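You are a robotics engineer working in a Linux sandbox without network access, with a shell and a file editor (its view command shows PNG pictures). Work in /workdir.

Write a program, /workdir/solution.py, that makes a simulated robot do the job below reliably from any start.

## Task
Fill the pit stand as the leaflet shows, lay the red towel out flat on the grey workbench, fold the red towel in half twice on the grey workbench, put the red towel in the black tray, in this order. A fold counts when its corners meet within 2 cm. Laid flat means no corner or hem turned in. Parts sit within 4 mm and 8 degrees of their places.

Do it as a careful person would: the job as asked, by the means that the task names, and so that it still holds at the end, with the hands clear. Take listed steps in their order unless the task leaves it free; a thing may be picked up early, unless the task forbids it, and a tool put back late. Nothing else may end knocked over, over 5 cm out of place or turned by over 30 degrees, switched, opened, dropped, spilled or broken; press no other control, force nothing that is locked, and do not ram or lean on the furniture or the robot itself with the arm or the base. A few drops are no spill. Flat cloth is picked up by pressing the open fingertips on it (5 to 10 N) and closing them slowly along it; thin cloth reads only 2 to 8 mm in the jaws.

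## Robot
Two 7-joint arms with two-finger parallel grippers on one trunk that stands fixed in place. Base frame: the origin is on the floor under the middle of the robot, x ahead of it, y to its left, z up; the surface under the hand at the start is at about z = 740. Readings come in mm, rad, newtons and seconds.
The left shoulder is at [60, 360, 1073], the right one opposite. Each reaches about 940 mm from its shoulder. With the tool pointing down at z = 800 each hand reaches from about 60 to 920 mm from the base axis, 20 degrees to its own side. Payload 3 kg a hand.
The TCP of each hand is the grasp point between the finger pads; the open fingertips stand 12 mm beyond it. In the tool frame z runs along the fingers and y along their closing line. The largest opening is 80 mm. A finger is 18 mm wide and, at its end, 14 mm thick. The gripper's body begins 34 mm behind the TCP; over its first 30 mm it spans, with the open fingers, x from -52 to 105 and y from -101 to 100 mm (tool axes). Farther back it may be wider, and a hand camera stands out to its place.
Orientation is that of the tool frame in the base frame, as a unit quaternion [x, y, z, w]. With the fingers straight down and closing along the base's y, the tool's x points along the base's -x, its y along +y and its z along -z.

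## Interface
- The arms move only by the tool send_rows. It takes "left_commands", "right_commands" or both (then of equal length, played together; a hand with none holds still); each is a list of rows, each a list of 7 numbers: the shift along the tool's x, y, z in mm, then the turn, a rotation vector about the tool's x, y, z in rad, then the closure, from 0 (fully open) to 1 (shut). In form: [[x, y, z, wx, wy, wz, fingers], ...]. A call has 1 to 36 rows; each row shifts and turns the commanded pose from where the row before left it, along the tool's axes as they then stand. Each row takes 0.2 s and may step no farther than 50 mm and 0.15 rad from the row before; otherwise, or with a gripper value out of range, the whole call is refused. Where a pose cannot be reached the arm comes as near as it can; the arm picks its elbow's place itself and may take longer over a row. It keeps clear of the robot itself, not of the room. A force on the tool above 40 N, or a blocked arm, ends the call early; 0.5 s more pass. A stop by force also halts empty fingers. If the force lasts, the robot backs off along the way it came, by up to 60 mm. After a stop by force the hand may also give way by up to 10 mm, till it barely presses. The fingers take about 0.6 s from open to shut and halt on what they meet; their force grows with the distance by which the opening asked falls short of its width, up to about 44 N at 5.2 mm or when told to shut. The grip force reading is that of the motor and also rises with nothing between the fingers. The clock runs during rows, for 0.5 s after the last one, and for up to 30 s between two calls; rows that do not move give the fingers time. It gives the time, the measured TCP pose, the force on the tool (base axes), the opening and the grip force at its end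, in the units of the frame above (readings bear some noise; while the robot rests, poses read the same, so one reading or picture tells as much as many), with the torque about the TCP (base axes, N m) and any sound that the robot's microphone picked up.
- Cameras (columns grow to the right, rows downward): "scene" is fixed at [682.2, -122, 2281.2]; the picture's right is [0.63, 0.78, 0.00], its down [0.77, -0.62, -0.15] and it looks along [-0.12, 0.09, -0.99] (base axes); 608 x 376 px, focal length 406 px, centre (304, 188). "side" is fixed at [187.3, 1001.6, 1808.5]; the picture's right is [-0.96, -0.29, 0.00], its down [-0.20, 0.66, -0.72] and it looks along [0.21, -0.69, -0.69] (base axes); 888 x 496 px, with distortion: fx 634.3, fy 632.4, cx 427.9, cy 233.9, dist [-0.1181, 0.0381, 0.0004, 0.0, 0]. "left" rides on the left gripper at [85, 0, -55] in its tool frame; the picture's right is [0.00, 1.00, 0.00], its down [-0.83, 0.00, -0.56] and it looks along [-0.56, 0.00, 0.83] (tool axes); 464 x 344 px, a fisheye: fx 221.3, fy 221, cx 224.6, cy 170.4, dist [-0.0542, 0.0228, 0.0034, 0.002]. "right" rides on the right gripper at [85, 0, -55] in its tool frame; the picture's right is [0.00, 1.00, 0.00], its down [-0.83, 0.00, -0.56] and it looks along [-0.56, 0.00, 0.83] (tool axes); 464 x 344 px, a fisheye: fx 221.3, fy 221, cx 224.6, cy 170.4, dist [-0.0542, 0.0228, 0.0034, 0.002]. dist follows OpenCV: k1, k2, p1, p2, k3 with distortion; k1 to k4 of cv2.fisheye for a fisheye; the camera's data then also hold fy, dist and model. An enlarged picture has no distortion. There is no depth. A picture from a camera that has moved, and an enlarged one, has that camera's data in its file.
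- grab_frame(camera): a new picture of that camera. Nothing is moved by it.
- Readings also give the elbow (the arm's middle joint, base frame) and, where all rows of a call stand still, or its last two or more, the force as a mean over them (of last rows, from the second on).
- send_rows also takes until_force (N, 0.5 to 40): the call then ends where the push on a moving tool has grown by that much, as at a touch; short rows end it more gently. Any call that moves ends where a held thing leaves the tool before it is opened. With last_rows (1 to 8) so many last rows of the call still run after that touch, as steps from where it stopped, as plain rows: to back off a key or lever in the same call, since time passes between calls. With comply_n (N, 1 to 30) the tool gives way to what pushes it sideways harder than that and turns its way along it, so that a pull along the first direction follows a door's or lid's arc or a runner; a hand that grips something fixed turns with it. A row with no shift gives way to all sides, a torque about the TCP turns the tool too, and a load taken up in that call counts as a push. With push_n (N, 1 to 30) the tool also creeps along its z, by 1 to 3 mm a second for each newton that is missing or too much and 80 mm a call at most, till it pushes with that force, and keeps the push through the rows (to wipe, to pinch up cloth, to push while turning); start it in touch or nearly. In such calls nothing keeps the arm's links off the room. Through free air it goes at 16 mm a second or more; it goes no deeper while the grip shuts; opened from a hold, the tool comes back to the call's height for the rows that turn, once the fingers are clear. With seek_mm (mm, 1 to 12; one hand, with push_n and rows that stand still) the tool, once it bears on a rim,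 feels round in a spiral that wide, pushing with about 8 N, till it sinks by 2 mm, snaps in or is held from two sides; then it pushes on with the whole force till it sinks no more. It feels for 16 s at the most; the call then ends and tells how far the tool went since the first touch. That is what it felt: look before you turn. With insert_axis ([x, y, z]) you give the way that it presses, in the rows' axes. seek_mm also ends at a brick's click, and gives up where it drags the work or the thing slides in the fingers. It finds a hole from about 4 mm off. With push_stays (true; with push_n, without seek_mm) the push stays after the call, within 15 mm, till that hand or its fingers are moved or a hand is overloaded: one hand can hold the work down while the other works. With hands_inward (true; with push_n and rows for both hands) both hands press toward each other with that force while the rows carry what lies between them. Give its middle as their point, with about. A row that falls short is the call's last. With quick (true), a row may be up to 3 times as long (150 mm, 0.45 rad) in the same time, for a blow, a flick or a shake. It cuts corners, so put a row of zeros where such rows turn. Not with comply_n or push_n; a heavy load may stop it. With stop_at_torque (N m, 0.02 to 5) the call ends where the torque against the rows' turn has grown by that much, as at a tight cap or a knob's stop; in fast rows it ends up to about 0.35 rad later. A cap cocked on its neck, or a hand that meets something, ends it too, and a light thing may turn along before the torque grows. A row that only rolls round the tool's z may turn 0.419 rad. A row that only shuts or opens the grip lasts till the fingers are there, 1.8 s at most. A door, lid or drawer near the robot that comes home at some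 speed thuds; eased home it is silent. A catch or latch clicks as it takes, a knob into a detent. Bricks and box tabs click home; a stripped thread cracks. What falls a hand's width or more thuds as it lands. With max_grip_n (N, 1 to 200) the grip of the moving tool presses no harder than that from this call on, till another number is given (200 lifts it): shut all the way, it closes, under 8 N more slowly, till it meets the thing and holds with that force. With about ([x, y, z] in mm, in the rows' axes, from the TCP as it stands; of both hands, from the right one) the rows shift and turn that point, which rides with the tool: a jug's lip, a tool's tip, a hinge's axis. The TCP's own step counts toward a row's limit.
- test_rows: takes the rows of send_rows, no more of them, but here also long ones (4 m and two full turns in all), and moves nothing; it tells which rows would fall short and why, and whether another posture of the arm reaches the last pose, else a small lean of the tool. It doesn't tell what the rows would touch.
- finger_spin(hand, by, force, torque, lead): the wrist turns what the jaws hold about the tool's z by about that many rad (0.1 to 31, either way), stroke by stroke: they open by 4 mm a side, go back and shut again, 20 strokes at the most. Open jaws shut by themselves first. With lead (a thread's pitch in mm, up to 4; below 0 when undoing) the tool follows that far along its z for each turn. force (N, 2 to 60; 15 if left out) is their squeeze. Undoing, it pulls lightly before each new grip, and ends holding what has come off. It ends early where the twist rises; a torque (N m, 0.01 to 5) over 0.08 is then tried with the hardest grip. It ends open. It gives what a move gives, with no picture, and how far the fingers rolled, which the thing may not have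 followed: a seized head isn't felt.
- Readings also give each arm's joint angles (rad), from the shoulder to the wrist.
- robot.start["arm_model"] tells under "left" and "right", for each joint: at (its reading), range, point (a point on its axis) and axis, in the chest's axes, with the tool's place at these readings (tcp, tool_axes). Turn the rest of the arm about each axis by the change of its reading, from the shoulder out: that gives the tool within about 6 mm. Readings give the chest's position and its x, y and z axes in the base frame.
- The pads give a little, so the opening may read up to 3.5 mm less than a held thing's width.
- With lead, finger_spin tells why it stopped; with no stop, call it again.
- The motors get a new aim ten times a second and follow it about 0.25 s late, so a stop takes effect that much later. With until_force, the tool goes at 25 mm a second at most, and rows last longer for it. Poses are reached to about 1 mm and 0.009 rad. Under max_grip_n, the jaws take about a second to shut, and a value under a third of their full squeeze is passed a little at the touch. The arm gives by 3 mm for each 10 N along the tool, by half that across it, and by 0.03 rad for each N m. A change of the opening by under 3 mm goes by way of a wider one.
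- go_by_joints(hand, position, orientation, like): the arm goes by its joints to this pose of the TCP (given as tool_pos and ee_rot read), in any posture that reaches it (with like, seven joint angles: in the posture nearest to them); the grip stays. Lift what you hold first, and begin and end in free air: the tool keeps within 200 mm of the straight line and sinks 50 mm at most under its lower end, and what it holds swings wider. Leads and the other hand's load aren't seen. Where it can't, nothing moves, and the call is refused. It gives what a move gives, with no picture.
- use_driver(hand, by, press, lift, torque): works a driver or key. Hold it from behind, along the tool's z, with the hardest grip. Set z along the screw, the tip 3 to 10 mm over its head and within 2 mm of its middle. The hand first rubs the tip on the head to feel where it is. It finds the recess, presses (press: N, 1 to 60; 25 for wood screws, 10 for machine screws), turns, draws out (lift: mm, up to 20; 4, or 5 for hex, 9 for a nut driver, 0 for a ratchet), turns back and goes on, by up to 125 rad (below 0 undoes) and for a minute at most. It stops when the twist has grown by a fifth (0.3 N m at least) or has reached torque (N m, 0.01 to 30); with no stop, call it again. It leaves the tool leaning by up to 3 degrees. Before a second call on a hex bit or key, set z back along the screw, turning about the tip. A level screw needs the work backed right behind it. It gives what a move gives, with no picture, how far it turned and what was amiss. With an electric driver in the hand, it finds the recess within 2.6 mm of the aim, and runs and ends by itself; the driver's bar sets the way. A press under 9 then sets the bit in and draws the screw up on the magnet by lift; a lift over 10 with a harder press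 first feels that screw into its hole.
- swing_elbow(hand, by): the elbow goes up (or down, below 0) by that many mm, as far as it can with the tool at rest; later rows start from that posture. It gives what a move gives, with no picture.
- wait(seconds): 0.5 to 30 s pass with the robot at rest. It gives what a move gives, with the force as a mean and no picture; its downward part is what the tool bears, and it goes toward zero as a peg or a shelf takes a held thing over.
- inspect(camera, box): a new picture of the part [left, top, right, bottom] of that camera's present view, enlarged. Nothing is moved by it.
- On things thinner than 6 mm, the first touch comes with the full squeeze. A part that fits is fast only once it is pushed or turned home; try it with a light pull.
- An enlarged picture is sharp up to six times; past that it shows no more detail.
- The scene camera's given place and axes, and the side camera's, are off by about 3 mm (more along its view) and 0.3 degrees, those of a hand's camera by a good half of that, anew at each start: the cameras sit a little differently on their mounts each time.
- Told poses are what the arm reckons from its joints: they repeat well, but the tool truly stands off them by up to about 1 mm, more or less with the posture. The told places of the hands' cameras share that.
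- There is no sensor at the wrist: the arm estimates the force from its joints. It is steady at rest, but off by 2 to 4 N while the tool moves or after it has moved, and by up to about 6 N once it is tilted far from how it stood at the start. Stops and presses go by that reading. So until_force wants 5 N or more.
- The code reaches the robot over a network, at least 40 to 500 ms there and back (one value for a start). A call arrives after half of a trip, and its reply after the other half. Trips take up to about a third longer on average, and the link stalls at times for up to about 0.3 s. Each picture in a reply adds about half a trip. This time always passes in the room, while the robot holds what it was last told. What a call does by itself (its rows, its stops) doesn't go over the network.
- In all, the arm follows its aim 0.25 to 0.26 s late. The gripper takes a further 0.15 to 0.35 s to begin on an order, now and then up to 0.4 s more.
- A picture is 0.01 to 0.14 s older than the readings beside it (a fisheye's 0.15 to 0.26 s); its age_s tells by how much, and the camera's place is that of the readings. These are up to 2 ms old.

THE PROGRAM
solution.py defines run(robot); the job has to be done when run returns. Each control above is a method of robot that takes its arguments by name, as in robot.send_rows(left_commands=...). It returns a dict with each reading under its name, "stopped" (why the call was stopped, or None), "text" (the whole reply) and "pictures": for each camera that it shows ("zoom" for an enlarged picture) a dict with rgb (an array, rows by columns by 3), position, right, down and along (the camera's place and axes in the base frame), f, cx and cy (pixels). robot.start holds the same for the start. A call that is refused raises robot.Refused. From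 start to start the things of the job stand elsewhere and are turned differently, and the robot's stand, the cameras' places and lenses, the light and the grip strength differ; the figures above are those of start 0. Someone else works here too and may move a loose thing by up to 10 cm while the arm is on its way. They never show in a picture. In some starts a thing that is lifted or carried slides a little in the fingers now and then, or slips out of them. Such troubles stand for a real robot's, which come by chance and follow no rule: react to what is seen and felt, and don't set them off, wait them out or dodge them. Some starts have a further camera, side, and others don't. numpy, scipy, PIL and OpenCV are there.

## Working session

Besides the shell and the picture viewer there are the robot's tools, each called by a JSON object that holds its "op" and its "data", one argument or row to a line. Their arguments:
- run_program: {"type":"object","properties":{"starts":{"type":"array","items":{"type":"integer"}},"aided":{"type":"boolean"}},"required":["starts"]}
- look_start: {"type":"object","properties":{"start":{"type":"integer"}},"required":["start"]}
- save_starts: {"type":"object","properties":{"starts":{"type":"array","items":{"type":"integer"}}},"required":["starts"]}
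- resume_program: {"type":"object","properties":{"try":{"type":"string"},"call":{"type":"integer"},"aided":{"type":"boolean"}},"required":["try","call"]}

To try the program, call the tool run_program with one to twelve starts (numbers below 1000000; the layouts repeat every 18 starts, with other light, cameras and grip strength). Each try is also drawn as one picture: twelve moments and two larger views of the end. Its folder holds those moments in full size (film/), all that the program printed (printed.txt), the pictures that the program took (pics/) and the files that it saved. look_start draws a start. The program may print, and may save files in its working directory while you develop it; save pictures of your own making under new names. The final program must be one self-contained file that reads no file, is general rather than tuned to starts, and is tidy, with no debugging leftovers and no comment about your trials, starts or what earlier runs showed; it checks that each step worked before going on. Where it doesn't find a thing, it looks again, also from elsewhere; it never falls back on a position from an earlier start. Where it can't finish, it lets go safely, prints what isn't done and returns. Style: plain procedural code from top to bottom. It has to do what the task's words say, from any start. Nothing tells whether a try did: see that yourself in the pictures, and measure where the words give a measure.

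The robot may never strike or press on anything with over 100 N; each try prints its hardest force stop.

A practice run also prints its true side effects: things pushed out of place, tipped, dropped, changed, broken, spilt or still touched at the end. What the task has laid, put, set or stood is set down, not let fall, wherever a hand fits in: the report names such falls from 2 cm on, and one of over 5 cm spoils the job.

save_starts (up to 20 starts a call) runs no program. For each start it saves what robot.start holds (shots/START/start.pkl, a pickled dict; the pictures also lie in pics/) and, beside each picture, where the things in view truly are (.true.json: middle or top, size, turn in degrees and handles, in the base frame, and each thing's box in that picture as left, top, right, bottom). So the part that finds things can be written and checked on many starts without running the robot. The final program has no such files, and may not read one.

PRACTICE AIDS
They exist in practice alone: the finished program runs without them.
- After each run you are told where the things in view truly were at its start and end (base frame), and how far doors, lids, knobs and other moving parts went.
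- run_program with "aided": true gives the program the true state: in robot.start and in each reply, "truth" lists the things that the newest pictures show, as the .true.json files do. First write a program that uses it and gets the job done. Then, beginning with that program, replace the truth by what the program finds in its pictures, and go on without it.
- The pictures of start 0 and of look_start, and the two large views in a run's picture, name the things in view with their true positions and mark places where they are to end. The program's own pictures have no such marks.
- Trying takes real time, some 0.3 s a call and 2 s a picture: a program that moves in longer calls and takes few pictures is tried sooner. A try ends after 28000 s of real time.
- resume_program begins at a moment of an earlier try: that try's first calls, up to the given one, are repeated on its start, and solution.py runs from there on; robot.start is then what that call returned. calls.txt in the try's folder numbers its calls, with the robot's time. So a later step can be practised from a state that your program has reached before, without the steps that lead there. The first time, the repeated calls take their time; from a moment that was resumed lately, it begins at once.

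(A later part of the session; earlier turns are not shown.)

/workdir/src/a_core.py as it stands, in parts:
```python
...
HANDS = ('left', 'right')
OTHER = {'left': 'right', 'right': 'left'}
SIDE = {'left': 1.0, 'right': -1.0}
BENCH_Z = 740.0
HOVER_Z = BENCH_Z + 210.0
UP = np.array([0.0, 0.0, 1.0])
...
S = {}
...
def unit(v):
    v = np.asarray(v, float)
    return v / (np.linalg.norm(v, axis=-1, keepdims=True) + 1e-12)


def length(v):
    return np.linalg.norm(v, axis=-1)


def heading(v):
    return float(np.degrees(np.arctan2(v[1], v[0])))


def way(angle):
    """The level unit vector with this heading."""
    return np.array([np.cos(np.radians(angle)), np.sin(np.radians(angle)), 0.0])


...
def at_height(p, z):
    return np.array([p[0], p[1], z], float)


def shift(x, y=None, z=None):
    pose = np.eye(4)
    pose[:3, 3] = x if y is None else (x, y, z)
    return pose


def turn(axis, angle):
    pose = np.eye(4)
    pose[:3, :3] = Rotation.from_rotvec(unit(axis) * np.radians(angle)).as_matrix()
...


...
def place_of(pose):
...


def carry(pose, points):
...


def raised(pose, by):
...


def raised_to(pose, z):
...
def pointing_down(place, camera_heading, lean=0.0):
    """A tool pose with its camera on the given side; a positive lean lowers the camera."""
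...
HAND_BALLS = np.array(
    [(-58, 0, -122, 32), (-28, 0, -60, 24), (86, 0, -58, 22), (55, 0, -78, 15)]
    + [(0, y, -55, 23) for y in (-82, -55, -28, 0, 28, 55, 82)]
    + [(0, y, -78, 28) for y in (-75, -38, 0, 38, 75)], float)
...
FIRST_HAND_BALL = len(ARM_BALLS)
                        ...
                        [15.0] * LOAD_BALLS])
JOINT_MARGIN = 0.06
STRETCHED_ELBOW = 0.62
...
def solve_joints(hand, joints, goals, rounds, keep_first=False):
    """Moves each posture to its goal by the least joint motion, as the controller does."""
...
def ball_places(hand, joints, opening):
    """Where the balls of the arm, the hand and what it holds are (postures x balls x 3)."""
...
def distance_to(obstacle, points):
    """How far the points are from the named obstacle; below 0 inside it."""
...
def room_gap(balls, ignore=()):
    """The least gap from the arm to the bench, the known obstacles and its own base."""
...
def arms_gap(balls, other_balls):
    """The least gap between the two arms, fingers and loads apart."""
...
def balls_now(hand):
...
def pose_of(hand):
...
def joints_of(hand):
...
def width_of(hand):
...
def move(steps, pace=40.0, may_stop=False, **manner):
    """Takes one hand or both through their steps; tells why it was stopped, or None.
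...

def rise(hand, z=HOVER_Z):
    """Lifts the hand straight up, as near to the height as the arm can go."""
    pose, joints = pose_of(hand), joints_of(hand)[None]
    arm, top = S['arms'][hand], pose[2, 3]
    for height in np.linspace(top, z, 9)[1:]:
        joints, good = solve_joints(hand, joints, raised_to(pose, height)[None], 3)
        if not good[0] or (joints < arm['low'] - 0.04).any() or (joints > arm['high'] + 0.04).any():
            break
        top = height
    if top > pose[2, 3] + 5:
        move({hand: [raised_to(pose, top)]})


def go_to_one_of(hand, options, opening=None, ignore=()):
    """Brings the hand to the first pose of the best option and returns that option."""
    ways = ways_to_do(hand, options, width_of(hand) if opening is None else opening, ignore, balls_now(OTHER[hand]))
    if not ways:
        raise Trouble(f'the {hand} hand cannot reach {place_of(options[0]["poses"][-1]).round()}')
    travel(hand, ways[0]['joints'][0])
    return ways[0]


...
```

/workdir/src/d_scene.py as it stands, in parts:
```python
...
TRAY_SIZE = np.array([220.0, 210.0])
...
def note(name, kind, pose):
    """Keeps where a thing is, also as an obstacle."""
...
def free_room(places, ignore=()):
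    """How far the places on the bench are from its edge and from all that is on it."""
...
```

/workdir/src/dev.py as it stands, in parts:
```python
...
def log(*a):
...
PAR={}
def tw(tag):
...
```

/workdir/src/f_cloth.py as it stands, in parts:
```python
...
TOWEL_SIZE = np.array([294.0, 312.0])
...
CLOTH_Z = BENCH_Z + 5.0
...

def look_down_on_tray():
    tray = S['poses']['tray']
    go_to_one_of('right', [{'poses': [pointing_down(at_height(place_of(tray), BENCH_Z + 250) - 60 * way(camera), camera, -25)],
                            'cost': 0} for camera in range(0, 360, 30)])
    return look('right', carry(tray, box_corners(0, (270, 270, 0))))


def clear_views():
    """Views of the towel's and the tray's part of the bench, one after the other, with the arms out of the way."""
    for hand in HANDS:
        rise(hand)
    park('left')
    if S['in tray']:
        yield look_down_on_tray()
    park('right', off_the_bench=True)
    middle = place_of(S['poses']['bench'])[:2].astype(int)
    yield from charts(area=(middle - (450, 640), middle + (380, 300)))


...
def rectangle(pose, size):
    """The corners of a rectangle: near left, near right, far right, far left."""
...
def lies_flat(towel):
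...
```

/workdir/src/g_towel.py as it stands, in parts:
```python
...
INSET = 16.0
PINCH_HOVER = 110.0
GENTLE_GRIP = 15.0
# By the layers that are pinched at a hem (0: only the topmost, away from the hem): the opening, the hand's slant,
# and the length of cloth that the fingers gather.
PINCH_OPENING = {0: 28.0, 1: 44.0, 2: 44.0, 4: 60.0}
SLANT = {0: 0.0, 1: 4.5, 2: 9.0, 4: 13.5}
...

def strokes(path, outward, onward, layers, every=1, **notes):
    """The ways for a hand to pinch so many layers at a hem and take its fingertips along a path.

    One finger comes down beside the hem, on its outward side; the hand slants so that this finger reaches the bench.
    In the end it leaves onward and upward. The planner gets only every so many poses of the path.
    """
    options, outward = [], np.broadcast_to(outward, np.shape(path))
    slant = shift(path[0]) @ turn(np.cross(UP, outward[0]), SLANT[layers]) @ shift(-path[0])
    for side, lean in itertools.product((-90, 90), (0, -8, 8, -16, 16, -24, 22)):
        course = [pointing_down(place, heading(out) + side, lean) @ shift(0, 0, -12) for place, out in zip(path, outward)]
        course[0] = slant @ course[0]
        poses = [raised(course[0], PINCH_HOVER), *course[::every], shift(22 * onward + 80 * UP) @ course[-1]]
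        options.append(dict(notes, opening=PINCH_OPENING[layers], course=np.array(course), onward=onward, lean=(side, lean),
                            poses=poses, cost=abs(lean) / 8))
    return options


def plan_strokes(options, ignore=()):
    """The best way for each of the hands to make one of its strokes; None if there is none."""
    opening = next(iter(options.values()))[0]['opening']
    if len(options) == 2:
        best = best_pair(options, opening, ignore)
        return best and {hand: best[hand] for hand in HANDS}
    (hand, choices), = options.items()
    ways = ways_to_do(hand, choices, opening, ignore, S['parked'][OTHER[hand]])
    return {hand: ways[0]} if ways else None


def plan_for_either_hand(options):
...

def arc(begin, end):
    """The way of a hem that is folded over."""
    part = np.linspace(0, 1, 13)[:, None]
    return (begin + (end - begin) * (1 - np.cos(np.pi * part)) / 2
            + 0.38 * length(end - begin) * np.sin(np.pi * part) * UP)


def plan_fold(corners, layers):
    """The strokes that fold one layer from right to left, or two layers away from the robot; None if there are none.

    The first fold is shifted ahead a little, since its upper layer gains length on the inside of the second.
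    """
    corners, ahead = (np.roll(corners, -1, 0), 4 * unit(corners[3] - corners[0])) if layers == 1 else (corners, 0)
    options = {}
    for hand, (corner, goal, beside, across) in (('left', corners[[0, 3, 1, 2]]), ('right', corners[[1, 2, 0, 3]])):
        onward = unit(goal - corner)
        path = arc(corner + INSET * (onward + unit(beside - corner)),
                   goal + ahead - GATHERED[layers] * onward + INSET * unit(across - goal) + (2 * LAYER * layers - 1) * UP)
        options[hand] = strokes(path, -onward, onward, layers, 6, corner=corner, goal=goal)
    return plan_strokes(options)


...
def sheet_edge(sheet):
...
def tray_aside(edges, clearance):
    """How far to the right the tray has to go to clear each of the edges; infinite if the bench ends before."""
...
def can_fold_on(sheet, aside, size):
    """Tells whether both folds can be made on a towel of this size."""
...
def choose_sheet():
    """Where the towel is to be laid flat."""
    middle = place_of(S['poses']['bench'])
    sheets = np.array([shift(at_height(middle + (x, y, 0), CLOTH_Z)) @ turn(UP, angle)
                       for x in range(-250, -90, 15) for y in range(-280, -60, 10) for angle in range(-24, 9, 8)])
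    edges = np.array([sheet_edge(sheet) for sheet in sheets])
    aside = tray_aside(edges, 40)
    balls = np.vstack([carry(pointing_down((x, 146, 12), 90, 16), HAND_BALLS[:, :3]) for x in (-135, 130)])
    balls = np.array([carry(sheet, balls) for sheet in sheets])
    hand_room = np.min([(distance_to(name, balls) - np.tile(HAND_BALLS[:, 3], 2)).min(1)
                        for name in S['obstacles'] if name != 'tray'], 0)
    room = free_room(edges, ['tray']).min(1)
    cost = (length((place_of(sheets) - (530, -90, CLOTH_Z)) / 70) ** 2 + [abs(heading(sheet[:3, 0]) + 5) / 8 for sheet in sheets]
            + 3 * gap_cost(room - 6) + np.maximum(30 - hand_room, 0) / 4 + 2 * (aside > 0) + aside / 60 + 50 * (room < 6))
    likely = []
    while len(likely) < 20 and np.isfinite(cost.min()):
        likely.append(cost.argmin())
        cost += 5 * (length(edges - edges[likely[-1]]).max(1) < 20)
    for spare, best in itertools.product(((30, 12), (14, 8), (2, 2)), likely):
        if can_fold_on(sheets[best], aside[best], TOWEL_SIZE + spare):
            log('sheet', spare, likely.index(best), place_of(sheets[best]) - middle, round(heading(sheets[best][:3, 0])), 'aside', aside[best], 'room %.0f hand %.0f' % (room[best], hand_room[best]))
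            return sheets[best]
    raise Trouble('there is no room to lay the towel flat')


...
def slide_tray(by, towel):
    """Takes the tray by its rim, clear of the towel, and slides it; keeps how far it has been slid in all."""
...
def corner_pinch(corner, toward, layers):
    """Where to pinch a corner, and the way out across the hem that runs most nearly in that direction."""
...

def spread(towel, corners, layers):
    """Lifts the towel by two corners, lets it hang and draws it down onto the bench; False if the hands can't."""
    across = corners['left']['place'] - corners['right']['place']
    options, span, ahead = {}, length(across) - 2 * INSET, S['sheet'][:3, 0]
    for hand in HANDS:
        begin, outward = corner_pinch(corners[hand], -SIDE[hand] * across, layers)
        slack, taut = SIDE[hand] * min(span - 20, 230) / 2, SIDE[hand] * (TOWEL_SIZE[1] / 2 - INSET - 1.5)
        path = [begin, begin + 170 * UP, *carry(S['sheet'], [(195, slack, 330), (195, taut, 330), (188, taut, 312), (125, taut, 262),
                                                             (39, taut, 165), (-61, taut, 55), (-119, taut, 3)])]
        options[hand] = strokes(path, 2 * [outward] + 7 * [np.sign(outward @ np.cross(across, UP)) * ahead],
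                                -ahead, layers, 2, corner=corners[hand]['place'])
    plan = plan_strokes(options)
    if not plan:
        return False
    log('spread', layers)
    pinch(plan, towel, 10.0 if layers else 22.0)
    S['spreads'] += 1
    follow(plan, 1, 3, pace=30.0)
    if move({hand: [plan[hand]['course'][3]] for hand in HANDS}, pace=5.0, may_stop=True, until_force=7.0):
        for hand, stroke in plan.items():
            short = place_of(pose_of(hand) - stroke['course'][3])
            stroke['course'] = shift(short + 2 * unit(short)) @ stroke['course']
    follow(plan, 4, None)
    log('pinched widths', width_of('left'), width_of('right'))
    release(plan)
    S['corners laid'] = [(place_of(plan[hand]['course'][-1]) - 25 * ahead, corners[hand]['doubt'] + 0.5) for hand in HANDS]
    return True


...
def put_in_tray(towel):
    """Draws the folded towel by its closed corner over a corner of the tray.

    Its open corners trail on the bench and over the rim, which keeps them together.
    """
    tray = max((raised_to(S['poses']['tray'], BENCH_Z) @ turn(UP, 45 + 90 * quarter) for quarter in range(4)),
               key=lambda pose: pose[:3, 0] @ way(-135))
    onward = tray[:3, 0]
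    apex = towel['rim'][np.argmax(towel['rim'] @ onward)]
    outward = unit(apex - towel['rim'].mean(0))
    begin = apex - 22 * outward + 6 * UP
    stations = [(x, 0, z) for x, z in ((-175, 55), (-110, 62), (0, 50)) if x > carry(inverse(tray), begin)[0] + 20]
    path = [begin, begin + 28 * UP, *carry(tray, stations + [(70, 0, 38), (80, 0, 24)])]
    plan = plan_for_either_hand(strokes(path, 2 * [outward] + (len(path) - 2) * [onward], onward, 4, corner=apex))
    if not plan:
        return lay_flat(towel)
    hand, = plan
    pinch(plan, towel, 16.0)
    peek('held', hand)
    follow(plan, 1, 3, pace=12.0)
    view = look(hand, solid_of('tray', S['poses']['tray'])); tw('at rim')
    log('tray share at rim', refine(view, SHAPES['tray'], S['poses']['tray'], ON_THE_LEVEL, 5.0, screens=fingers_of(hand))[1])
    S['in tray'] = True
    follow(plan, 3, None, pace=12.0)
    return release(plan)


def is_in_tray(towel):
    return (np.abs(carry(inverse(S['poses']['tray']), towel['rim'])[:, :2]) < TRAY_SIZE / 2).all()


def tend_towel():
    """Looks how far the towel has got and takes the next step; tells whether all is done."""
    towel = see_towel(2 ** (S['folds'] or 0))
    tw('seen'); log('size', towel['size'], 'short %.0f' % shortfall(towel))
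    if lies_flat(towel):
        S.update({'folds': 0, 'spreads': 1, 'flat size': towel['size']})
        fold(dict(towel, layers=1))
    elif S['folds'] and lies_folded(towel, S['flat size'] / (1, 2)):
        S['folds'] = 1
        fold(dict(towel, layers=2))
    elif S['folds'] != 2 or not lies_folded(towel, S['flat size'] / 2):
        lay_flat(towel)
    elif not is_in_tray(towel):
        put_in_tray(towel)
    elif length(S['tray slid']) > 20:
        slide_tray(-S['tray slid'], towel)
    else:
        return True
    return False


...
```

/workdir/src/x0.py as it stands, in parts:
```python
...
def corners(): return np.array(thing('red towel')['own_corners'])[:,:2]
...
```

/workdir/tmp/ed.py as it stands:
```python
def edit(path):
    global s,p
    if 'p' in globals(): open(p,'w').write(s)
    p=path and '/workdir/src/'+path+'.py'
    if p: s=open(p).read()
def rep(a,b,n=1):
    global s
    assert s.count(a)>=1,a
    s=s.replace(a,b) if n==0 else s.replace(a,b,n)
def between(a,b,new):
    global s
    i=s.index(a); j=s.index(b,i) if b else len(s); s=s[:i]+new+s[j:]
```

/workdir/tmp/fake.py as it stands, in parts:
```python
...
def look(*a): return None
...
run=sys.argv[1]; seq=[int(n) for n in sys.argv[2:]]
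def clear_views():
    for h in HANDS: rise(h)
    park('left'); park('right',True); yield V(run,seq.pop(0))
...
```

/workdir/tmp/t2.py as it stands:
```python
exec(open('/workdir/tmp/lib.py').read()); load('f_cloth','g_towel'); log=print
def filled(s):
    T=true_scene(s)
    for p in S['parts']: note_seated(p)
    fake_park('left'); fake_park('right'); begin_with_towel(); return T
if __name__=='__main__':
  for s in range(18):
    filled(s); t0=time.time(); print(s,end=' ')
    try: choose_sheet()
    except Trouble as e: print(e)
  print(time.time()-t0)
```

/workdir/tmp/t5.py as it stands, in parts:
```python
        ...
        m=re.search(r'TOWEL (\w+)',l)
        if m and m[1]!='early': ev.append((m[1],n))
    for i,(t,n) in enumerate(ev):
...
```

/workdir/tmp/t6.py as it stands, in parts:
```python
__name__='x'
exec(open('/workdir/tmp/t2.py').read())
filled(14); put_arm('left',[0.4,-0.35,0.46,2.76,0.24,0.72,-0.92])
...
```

View /workdir/tmp/a.png

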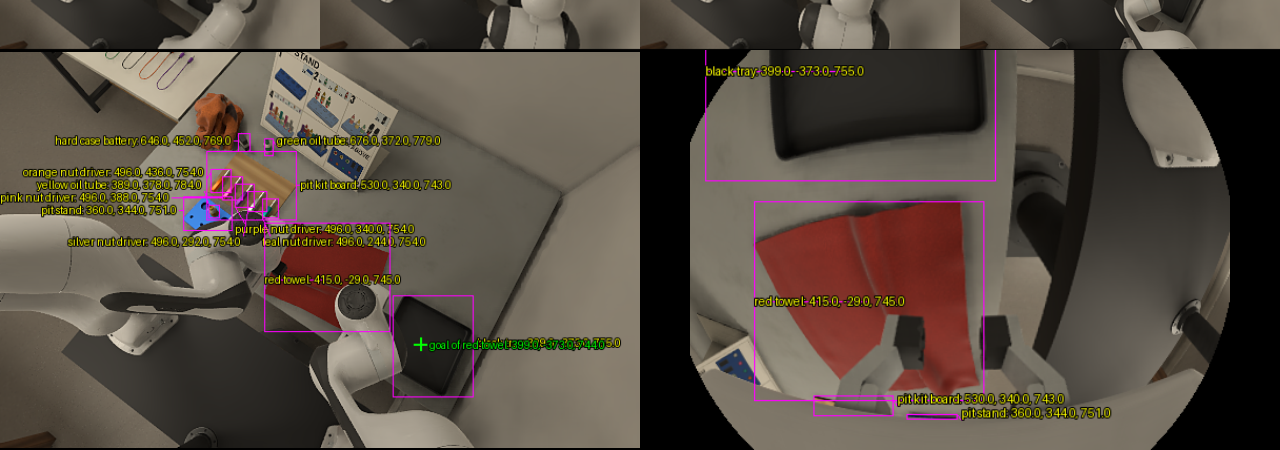

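```bash
cd /workdir
cat > tmp/e1.py <<'E'
exec(open('/workdir/tmp/ed.py').read()); edit('a_core')
rep("JOINT_MARGIN = 0.06","JOINT_MARGIN = 0.1")
between('def rise(','def go_to_one_of','''def rise(hand, z=HOVER_Z):
    """Lifts the hand straight up, as near to the height as the arm can go without touching anything."""
    arm, pose, joints = S['arms'][hand], pose_of(hand), joints_of(hand)[None]
    top, before = pose[2, 3], -np.inf
    for height in np.linspace(top, z, 9):
        joints, good = solve_joints(hand, joints, raised_to(pose, height)[None], 3)
        balls = ball_places(hand, joints, width_of(hand))
        gaps = np.append(room_gap(balls[:, :FIRST_HAND_BALL]), arms_gap(balls, balls_now(OTHER[hand])))
        if (not good[0] or (joints < arm['low'] - 0.04).any() or (joints > arm['high'] + 0.04).any()
                or (gaps < np.minimum(before - 1, 0)).any()):
            break
        top, before = height, gaps
    if top > pose[2, 3] + 5:
        move({hand: [raised_to(pose, top)]})


''')
edit('g_towel')
between('def strokes(','def plan_strokes','''def strokes(path, outward, onward, layers, every=1, slants=0.0, **notes):
    """The ways for a hand to pinch so many layers at a hem and take its fingertips along a path.

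    One finger comes down beside the hem, on its outward side; the hand slants so that this finger reaches the bench.
    A slant is a level vector: where the hand's top goes, and by how many degrees. In the end the hand leaves onward
    and upward. The planner gets only every so many poses of the path.
    """
    options, outward, slants = [], np.broadcast_to(outward, np.shape(path)), np.zeros(np.shape(path)) + slants
    slants[0] = SLANT[layers] * outward[0]
    for side, lean in itertools.product((-90, 90), (0, -8, 8, -16, 16, -24, 22)):
        course = [shift(place) @ turn(np.cross(UP, slant), length(slant))
                  @ pointing_down(np.zeros(3), heading(out) + side, lean) @ shift(0, 0, -12)
                  for place, out, slant in zip(path, outward, slants)]
        poses = [raised(course[0], PINCH_HOVER), *course[::every], shift(22 * onward + 80 * UP) @ course[-1]]
        options.append(dict(notes, opening=PINCH_OPENING[layers], course=np.array(course), onward=onward, lean=(side, lean),
                            poses=poses, cost=abs(lean) / 8))
    return options


''')
between('def arc(','def plan_fold','''def arc(begin, end):
    """The way of a hem that is folded over. It comes down at a low angle, so that the cloth stays taut."""
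    angle = np.linspace(0, np.pi, 13)[:, None]
    left = (1 + np.cos(angle)) / 2
    return end - left * (end - begin) + np.minimum(0.38 * np.sin(angle), 0.55 * left) * length(end - begin) * UP


''')
rep("4 * unit(corners[3] - corners[0])","7 * unit(corners[3] - corners[0])")
between('def spread(','    log(\'spread\'','''def plan_spread(sheet, corners, layers):
    """The strokes that lift the towel by two corners, let it hang and draw it down onto the bench; or None.

    They go farther than the towel is long: the drag pulls out pleats, and a hem that has turned under.
    """
    across = corners['left']['place'] - corners['right']['place']
    options, span, ahead = {}, length(across) - 2 * INSET, sheet[:3, 0]
    for hand in HANDS:
        begin, outward = corner_pinch(corners[hand], -SIDE[hand] * across, layers)
        slack, taut = SIDE[hand] * min(span - 20, 230) / 2, SIDE[hand] * (TOWEL_SIZE[1] / 2 - INSET - 1.5)
        path = carry(sheet, [(HANG, slack, 330), (HANG, taut, 330), (HANG - 4, taut, 295), (HANG - 70, taut, 245),
                             (65, taut, 140), (-40, taut, 45), (-114, taut, 3)])
        options[hand] = strokes([begin, begin + 170 * UP, *path], 2 * [outward] + 7 * [np.sign(outward @ np.cross(across, UP)) * ahead],
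                                -ahead, layers, 2, np.outer((0, 0, 22, 22, 22, 18, 10, 0, 0), -ahead), corner=corners[hand]['place'])
    return plan_strokes(options)


def spread(towel, corners, layers):
    """Spreads the towel by two corners; False if the hands can't."""
    plan = plan_spread(S['sheet'], corners, layers)
    if not plan:
        return False
''')
rep("(place_of(plan[hand]['course'][-1]) - 25 * ahead, corners[hand]['doubt'] + 0.5) for hand in HANDS]","(place_of(stroke['course'][-1]) + 25 * stroke['onward'], corners[hand]['doubt'] + 0.5)\n                         for hand, stroke in plan.items()]")
rep("GENTLE_GRIP = 15.0\n","GENTLE_GRIP = 15.0\nHANG = 250.0\n")
rep('''    room = free_room(edges, ['tray']).min(1)
''','''    room = free_room(edges, ['tray']).min(1)
    room_ahead = free_room(edges + (HANG - 150) * sheets[:, None, :3, 0], ['tray']).min(1)
''')
rep("+ 2 * (aside > 0) + aside / 60 + 50 * (room < 6))","+ np.maximum(-room_ahead, 0) / 5\n            + 2 * (aside > 0) + aside / 60 + 50 * (room < 6))")
rep("[(70, 0, 38), (80, 0, 24)]","[(50, 0, 38), (62, 0, 24)]")
rep("< TRAY_SIZE / 2).all()","< TRAY_SIZE / 2 + 8).all()")
edit(None)
E
python3 tmp/e1.py
cat > tmp/t8.py <<'E'
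__name__='x'
exec(open('/workdir/tmp/t2.py').read())
class Stop(Exception): pass
def fake_towel(pose,size,layers):
    c=rectangle(pose,size); rim=np.vstack([np.linspace(a,b,150) for a,b in zip(c,np.roll(c,-1,0))])
    return {'rim':rim,'pose':pose,'size':np.array(size),'layers':layers,'corners':[{'place':c[i],'hems':unit([c[i-3]-c[i],c[i-1]-c[i]]),'doubt':0} for i in range(4)]}
def pinch(plan,*a): raise Stop(''.join('%s%s %.0f'%(h[0],w['lean'],w['cost']) for h,w in plan.items()))
def lay_flat(t): raise Stop('NONE')
for s in eval(sys.argv[1]):
    filled(s); out=[]; log=lambda *a: out.extend(a[1:])
    sheet=choose_sheet(); aside=tray_aside(sheet_edge(sheet)[None],40)[0]; note('tray','tray',shift(0,-aside,0)@S['poses']['tray'])
    out+=['ahead %.0f'%free_room(sheet_edge(sheet)+100*sheet[:3,0],['tray']).min()]
    c=fake_towel(sheet,(298,318),1)['corners']
    for l,r in ((0,1),(3,2)):
        p=plan_spread(sheet,{'left':c[l],'right':c[r]},1); out.append('-' if not p else '%.0f'%(p['left']['cost']+p['right']['cost']))
    try: put_in_tray(fake_towel(sheet@shift(75,80,0),(152,160),4))
    except Stop as e: out.append(e)
    print(s,*out)
E
export OMP_NUM_THREADS=1; python3 tmp/t8.py "range(9)" > tmp/o1 2>&1 & python3 tmp/t8.py "range(9,18)" > tmp/o2 2>&1; wait; cat tmp/o1 tmp/o2 | tr -s ' '
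```

```text
0 (30, 12) 0 [-190. -130. 5.] 0 aside 100.0 room 73 hand 35 ahead 1 5 5 r(-90, 0) 3
1 (30, 12) 0 [-220. -80. 5.] 0 aside 20.0 room 43 hand 37 ahead 28 5 4 r(-90, 0) 2
2 (30, 12) 0 [-220. -100. 5.] 0 aside 40.0 room 43 hand 34 ahead 28 4 3 r(-90, 0) 2
3 (30, 12) 0 [-205. -140. 5.] 0 aside 90.0 room 58 hand 47 ahead 6 7 6 r(-90, -8) 9
4 (30, 12) 0 [-190. -130. 5.] 0 aside 70.0 room 73 hand 35 ahead 1 5 5 r(-90, 0) 3
5 (30, 12) 0 [-205. -140. 5.] 0 aside 160.0 room 58 hand 34 ahead 2 9 9 NONE
6 (30, 12) 0 [-190. -90. 5.] 0 aside 80.0 room 64 hand 38 ahead 1 6 6 r(-90, -24) 6
7 (30, 12) 0 [-190. -120. 5.] 0 aside 200.0 room 73 hand 30 ahead 1 5 4 r(-90, 0) 3
8 (30, 12) 0 [-220. -140. 5.] 0 aside 170.0 room 43 hand 64 ahead 28 4 3 r(-90, 8) 5
9 (30, 12) 0 [-190. -150. 5.] 0 aside 160.0 room 73 hand 35 ahead 1 9 7 NONE
10 (30, 12) 0 [-190. -150. 5.] 8 aside 110.0 room 53 hand 13 ahead 11 7 5 NONE
11 (30, 12) 0 [-190. -90. 5.] 0 aside 60.0 room 64 hand 34 ahead 1 5 4 r(-90, -8) 3
12 (30, 12) 0 [-205. -130. 5.] 0 aside 160.0 room 58 hand 32 ahead 14 4 4 r(-90, 0) 3
13 (30, 12) 0 [-205. -120. 5.] 0 aside 50.0 room 58 hand 36 ahead 6 - 9 r(-90, -8) 5
14 (30, 12) 0 [-220. -140. 5.] 0 aside 80.0 room 43 hand 33 ahead 5 8 7 r(-90, -8) 10
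Traceback (most recent call last):
 File "/workdir/tmp/t8.py", line 11, in <module>
 sheet=choose_sheet(); aside=tray_aside(sheet_edge(sheet)[None],40)[0]; note('tray','tray',shift(0,-aside,0)@S['poses']['tray'])
 File "g_towel", line 203, in choose_sheet
x.Trouble: there is no room to lay the towel flat
```

```bash
cd /workdir && cat > tmp/e1.py <<'E'
exec(open('/workdir/tmp/ed.py').read()); edit('g_towel')
between("    plan = plan_for_either_hand(strokes(path, 2 * [outward] + (len","    if not plan:\n        return lay_flat(towel)\n    hand, = plan",'''    plan = plan_for_either_hand([option for slant in (0, 15) for option in strokes(
        path, 2 * [outward] + (len(path) - 2) * [onward], onward, 4, slants=-slant * onward, corner=apex)])
''')
rep("poses=poses, cost=abs(lean) / 8))","poses=poses, cost=(abs(lean) + length(slants[-1])) / 8))")
edit(None)
E
python3 tmp/e1.py
cat > tmp/t6.py <<'E'
__name__='x'
exec(open('/workdir/tmp/t2.py').read())
T=filled(15); mid=place_of(S['poses']['bench']); tray=S['poses']['tray']
for ang in eval(sys.argv[1]):
  print('angle',ang)
  for x in range(-250,-150,15):
    row=''
    for y in range(-185,-60,15):
        sheet=shift(at_height(mid+(x,y,0),CLOTH_Z))@turn(UP,ang); e=sheet_edge(sheet)
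        a=tray_aside(e[None],40)[0]; room=free_room(e,['tray']).min()
        if room<6 or np.isinf(a): row+='   .   '; continue
        ok=0
        for k,sp in ((1,(2,2)),(2,(14,8)),(3,(30,12))):
            if not can_fold_on(sheet,a,TOWEL_SIZE+sp): break
            ok=k
        row+=' %s%4.0f '%(ok or '-',free_room(e+100*sheet[:3,0],['tray']).min())
    print(x,row)
E
export OMP_NUM_THREADS=1; python3 tmp/t8.py "(3,5,9,10,14,16,17)" > tmp/o1 2>&1 & python3 tmp/t6.py "(-16,-8,0,8,16)" > tmp/o2 2>&1; wait; cat tmp/o1 | tr -s ' '; cat tmp/o2
```

```text
3 (30, 12) 0 [-205. -140. 5.] 0 aside 90.0 room 58 hand 47 ahead 6 7 6 r(-90, -8) 8
5 (30, 12) 0 [-205. -140. 5.] 0 aside 160.0 room 58 hand 34 ahead 2 9 9 r(-90, 8) 13
9 (30, 12) 0 [-190. -150. 5.] 0 aside 160.0 room 73 hand 35 ahead 1 9 7 r(-90, 0) 7
10 (30, 12) 0 [-190. -150. 5.] 8 aside 110.0 room 53 hand 13 ahead 11 7 5 NONE
14 (30, 12) 0 [-220. -140. 5.] 0 aside 80.0 room 43 hand 33 ahead 5 8 7 r(-90, 0) 7
16 (30, 12) 0 [-190. -110. 5.] 0 aside 80.0 room 73 hand 36 ahead 20 5 4 r(-90, 0) 3
17 (30, 12) 1 [-190. -150. 5.] 0 aside 160.0 room 73 hand 29 ahead 1 - 10 r(-90, 0) 5
angle -16
-250    .      .      .      .      .      .      .      .      .   
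-235    .      .      .      .      .      .      .      .      .   
-220    .      .      .      .      .      .      .      .      .   
-205    .      .    -   4  - -11    .      .      .      .      .   
-190    .      .    2  -2  - -12    .      .      .      .      .   
-175    .      .    -  -3  - -17  - -28  - -38  - -41    .      .   
-160    .      .    - -10  - -20  - -29  - -36  - -36  - -41  - -43 
angle -8
-250    .      .      .      .      .      .      .      .      .   
-235    .      .    -   1  -   3  -   4  -   5    .      .      .   
-220    .      .    - -12  - -10  -  -9    .      .      .      .   
-205    .    - -12  - -20  - -19  - -19    .      .      .      .   
-190    .    - -15  - -27  - -27  - -26    .      .      .      .   
-175    .    1 -16  - -30  - -34  - -34    .      .      .      .   
-160    .    - -18  1 -31  1 -42  1 -41    .      .      .      .   
angle 0
-250    .    -  33  -  31  -  33  -  30  -  16    .      .      .   
-235    .    -  18  -  17  -  18  -  17  -  17    .      .      .   
-220    .    -   5  -   4  -   5  -   4  -   5    .      .      .   
-205    .    -  -8  -  -7  -  -8  -  -7  -  -8    .      .      .   
-190    .    - -18  - -17  - -18  - -17  - -18    .      .      .   
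-175    .    - -24  1 -25  - -24  - -25  - -24    .      .      .   
-160    .    - -32  3 -32  - -32  - -32  - -32    .      .      .   
angle 8
-250    .      .      .      .      .      .      .      .      .   
-235    .      .      .    -  25  -  26  -  21  -  10    .      .   
-220    .      .      .    -  11  -  11  -   7  -   8    .      .   
-205    .      .      .    -   3  -  -2  -  -1  -  -5    .      .   
-190    .      .      .    - -10  - -13  - -14  - -15    .      .   
-175    .      .      .    - -19  - -19  - -21  - -20    .      .   
-160    .      .    - -24  1 -27  - -26  - -29  - -28    .      .   
angle 16
-250    .      .      .      .      .      .      .      .      .   
-235    .      .      .      .      .      .      .      .      .   
-220    .      .      .      .      .      .      .      .      .   
-205    .      .      .      .    -   3  -  -5  2  -3    .      .   
-190    .      .      .      .    - -10  3  -9  - -15  - -15    .   
-175    .      .      .    - -14  - -19  - -18  - -22  - -22    .   
-160    .      .      .    - -22  - -21  - -26  - -25  - -29    .   
```

```bash
cd /workdir && cat > tmp/e1.py <<'E'
exec(open('/workdir/tmp/ed.py').read()); edit('g_towel')
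rep("for x in range(-250, -90, 15) for y in range(-280, -60, 10) for angle in range(-24, 9, 8)","for x in range(-250, -120, 10) for y in range(-280, -60, 10) for angle in range(-16, 17, 8)")
between("    balls = np.vstack([carry(pointing_down((x, 146, 12)","    room = free_room(edges","""    balls = np.vstack([carry(pointing_down((x, 146, 14), 90, 8), HAND_BALLS[:, :3]) for x in (-135, 122)])
    balls = np.array([carry(sheet, balls) for sheet in sheets])
    hand_room = np.min([(distance_to(name, balls) - np.tile(HAND_BALLS[:, 3], 2)).min(1)
                        for name in S['obstacles'] if name != 'tray'], 0)
""")
rep("np.maximum(30 - hand_room, 0) / 4 +","np.maximum(30 - hand_room, 0) / 4 + 8 * (hand_room < 0) +")
edit(None)
E
python3 tmp/e1.py; sed -i "s/    print(s,\*out)/    print(s,*out,place_of(S['poses']['tray'])[:2].round(),S['poses']['bench'][:2,3])/" tmp/t8.py
export OMP_NUM_THREADS=1; python3 tmp/t8.py "range(9)" > tmp/o1 2>&1 & python3 tmp/t8.py "range(9,18)" > tmp/o2 2>&1; wait; cat tmp/o1 tmp/o2 | tr -s ' '
```

```text
0 (30, 12) 0 [-190. -120. 5.] 0 aside 90.0 room 73 hand 36 ahead 1 5 4 r(-90, 0) 3 [ 438. -442.] [720. -10.]
1 (30, 12) 0 [-220. -70. 5.] 0 aside 10.0 room 43 hand 36 ahead 28 4 4 r(-90, 0) 2 [ 493. -445.] [770. -60.]
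2 (30, 12) 0 [-210. -90. 5.] 0 aside 30.0 room 53 hand 33 ahead 19 3 4 r(-90, 0) 2 [ 489. -363.] [770. 40.]
3 (30, 12) 0 [-200. -160. 5.] -8 aside 90.0 room 43 hand 31 ahead -0 7 8 r(-90, 0) 7 [ 393. -372.] [670. 90.]
4 (30, 12) 0 [-190. -120. 5.] 0 aside 60.0 room 73 hand 36 ahead 1 5 4 r(-90, -8) 3 [ 435. -437.] [720. -10.]
5 (30, 12) 0 [-200. -130. 5.] 0 aside 150.0 room 63 hand 34 ahead -1 8 8 r(-90, 0) 8 [ 397. -421.] [670. 40.]
6 (30, 12) 0 [-190. -90. 5.] 0 aside 80.0 room 64 hand 47 ahead 1 6 6 r(-90, -24) 6 [ 382. -358.] [670. 40.]
7 (30, 12) 0 [-190. -110. 5.] 0 aside 190.0 room 73 hand 29 ahead 1 5 4 r(-90, 0) 3 [ 438. -439.] [720. -10.]
8 (30, 12) 0 [-210. -140. 5.] 0 aside 170.0 room 53 hand 64 ahead 19 4 4 r(-90, 0) 4 [ 515. -370.] [770. 90.]
9 (30, 12) 0 [-190. -140. 5.] 0 aside 150.0 room 73 hand 36 ahead 1 8 7 r(-90, -8) 6 [ 395. -417.] [670. 40.]
10 (30, 12) 0 [-180. -150. 5.] 8 aside 110.0 room 63 hand 20 ahead 3 6 5 r(-90, 8) 12 [ 394. -387.] [670. 90.]
11 (30, 12) 0 [-190. -80. 5.] 0 aside 50.0 room 54 hand 35 ahead 1 5 4 r(-90, -8) 4 [ 446. -410.] [720. -10.]
12 (30, 12) 0 [-210. -120. 5.] 0 aside 150.0 room 53 hand 37 ahead 19 4 4 r(-90, 0) 2 [ 500. -396.] [770. 40.]
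13 (30, 12) 0 [-200. -110. 5.] 0 aside 40.0 room 63 hand 35 ahead 1 10 9 r(-90, -16) 5 [ 389. -429.] [670. -10.]
14 (30, 12) 0 [-220. -140. 5.] 0 aside 80.0 room 43 hand 41 ahead 5 8 7 r(-90, 0) 7 [ 397. -364.] [670. 90.]
15 (2, 2) 5 [-180. -150. 5.] 8 aside 210.0 room 63 hand 1 ahead -16 10 8 r(-90, 0) 5 [ 413. -542.] [670. -60.]
16 (30, 12) 0 [-210. -90. 5.] 0 aside 60.0 room 53 hand 30 ahead 37 6 5 r(-90, -8) 4 [ 436. -416.] [720. -10.]
17 (30, 12) 0 [-190. -110. 5.] 8 aside 130.0 room 53 hand 30 ahead 4 10 8 r(-90, -8) 4 [ 386. -497.] [670. -60.]
```

```bash
cd /workdir && cat > tmp/e1.py <<'E'
exec(open('/workdir/tmp/ed.py').read()); edit('f_cloth')
between("def look_down_on_tray():","def clear_views","""def look_down_on(pose, size):
    \"\"\"The right hand's view from above of a rectangle on the bench.\"\"\"
    over = at_height(place_of(pose), BENCH_Z + 230)
    go_to_one_of('right', [{'poses': [pointing_down(over - 50 * way(camera), camera, -25)], 'cost': 0}
                           for camera in range(0, 360, 30)])
    return look('right', rectangle(pose, size + 50))


""")
rep("yield look_down_on_tray()","yield look_down_on(S['poses']['tray'], TRAY_SIZE)")
edit('g_towel')
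rep("""    if not plan:
        return lay_flat(towel)
    hand, = plan""","""    if not plan:
        return slide_tray(np.array([45.0, 0, 0]), towel) if S['tray slid'][0] < 60 else lay_flat(towel)
    hand, = plan""")
rep("    if lies_flat(towel):\n","""    if S['folds'] and not S['in tray']:
        look_down_on(towel['pose'], towel['size']); tw('top')
    if lies_flat(towel):
""")
edit('x2')
rep("    try:\n","    PAR['cap']=800\n    try:\n")
edit(None)
E
python3 tmp/e1.py; sed -i "s/m\[1\]!='early'/m[1] not in('early','top')/" tmp/t5.py; export OMP_NUM_THREADS=1;  tmp/vl 025_start63 | cut -c1-10; python3 tmp/fake.py 025_start63 20 23 26 51 62 73 2>&1 | tail -30 | grep -v "^size\|False"| cut -c1-120; ./mk a_core b_cam c_fit d_scene e_stand f_cloth g_towel dev x2
```

```text
1l 2r 3s 4
-- 23
pairs [(np.float64(2.6), array([ 748, -176]), array([ 814, -393])), (np.float64(4.4), array([ 748, -176]), array([ 573, 
drag ['right'] [-222.58  134.39    0.  ]
pinched [('right', (90, 0), np.float64(766.9321813421072), 4)]
-- 26
pairs [(np.float64(1.1), array([494, -31]), array([ 781, -140])), (np.float64(2.6), array([ 781, -140]), array([ 640, -3
spread 1
pinched [('left', (90, 16), np.float64(766.0825658325425), 4), ('right', (90, -16), np.float64(766.0825658334495), 4)]
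pinched widths 4 4
-- 51
pinched [('left', (-90, 8), np.float64(766.7187388609407), 4), ('right', (-90, 0), np.float64(766.9321813421072), 4)]
-- 62
pinched [('left', (-90, 8), np.float64(766.5176769623356), 4), ('right', (90, 22), np.float64(765.1469110203855), 4)]
-- 73
pinched [('right', (90, 8), np.float64(777.9613927288658), 4)]
tray share at rim 0.8
```

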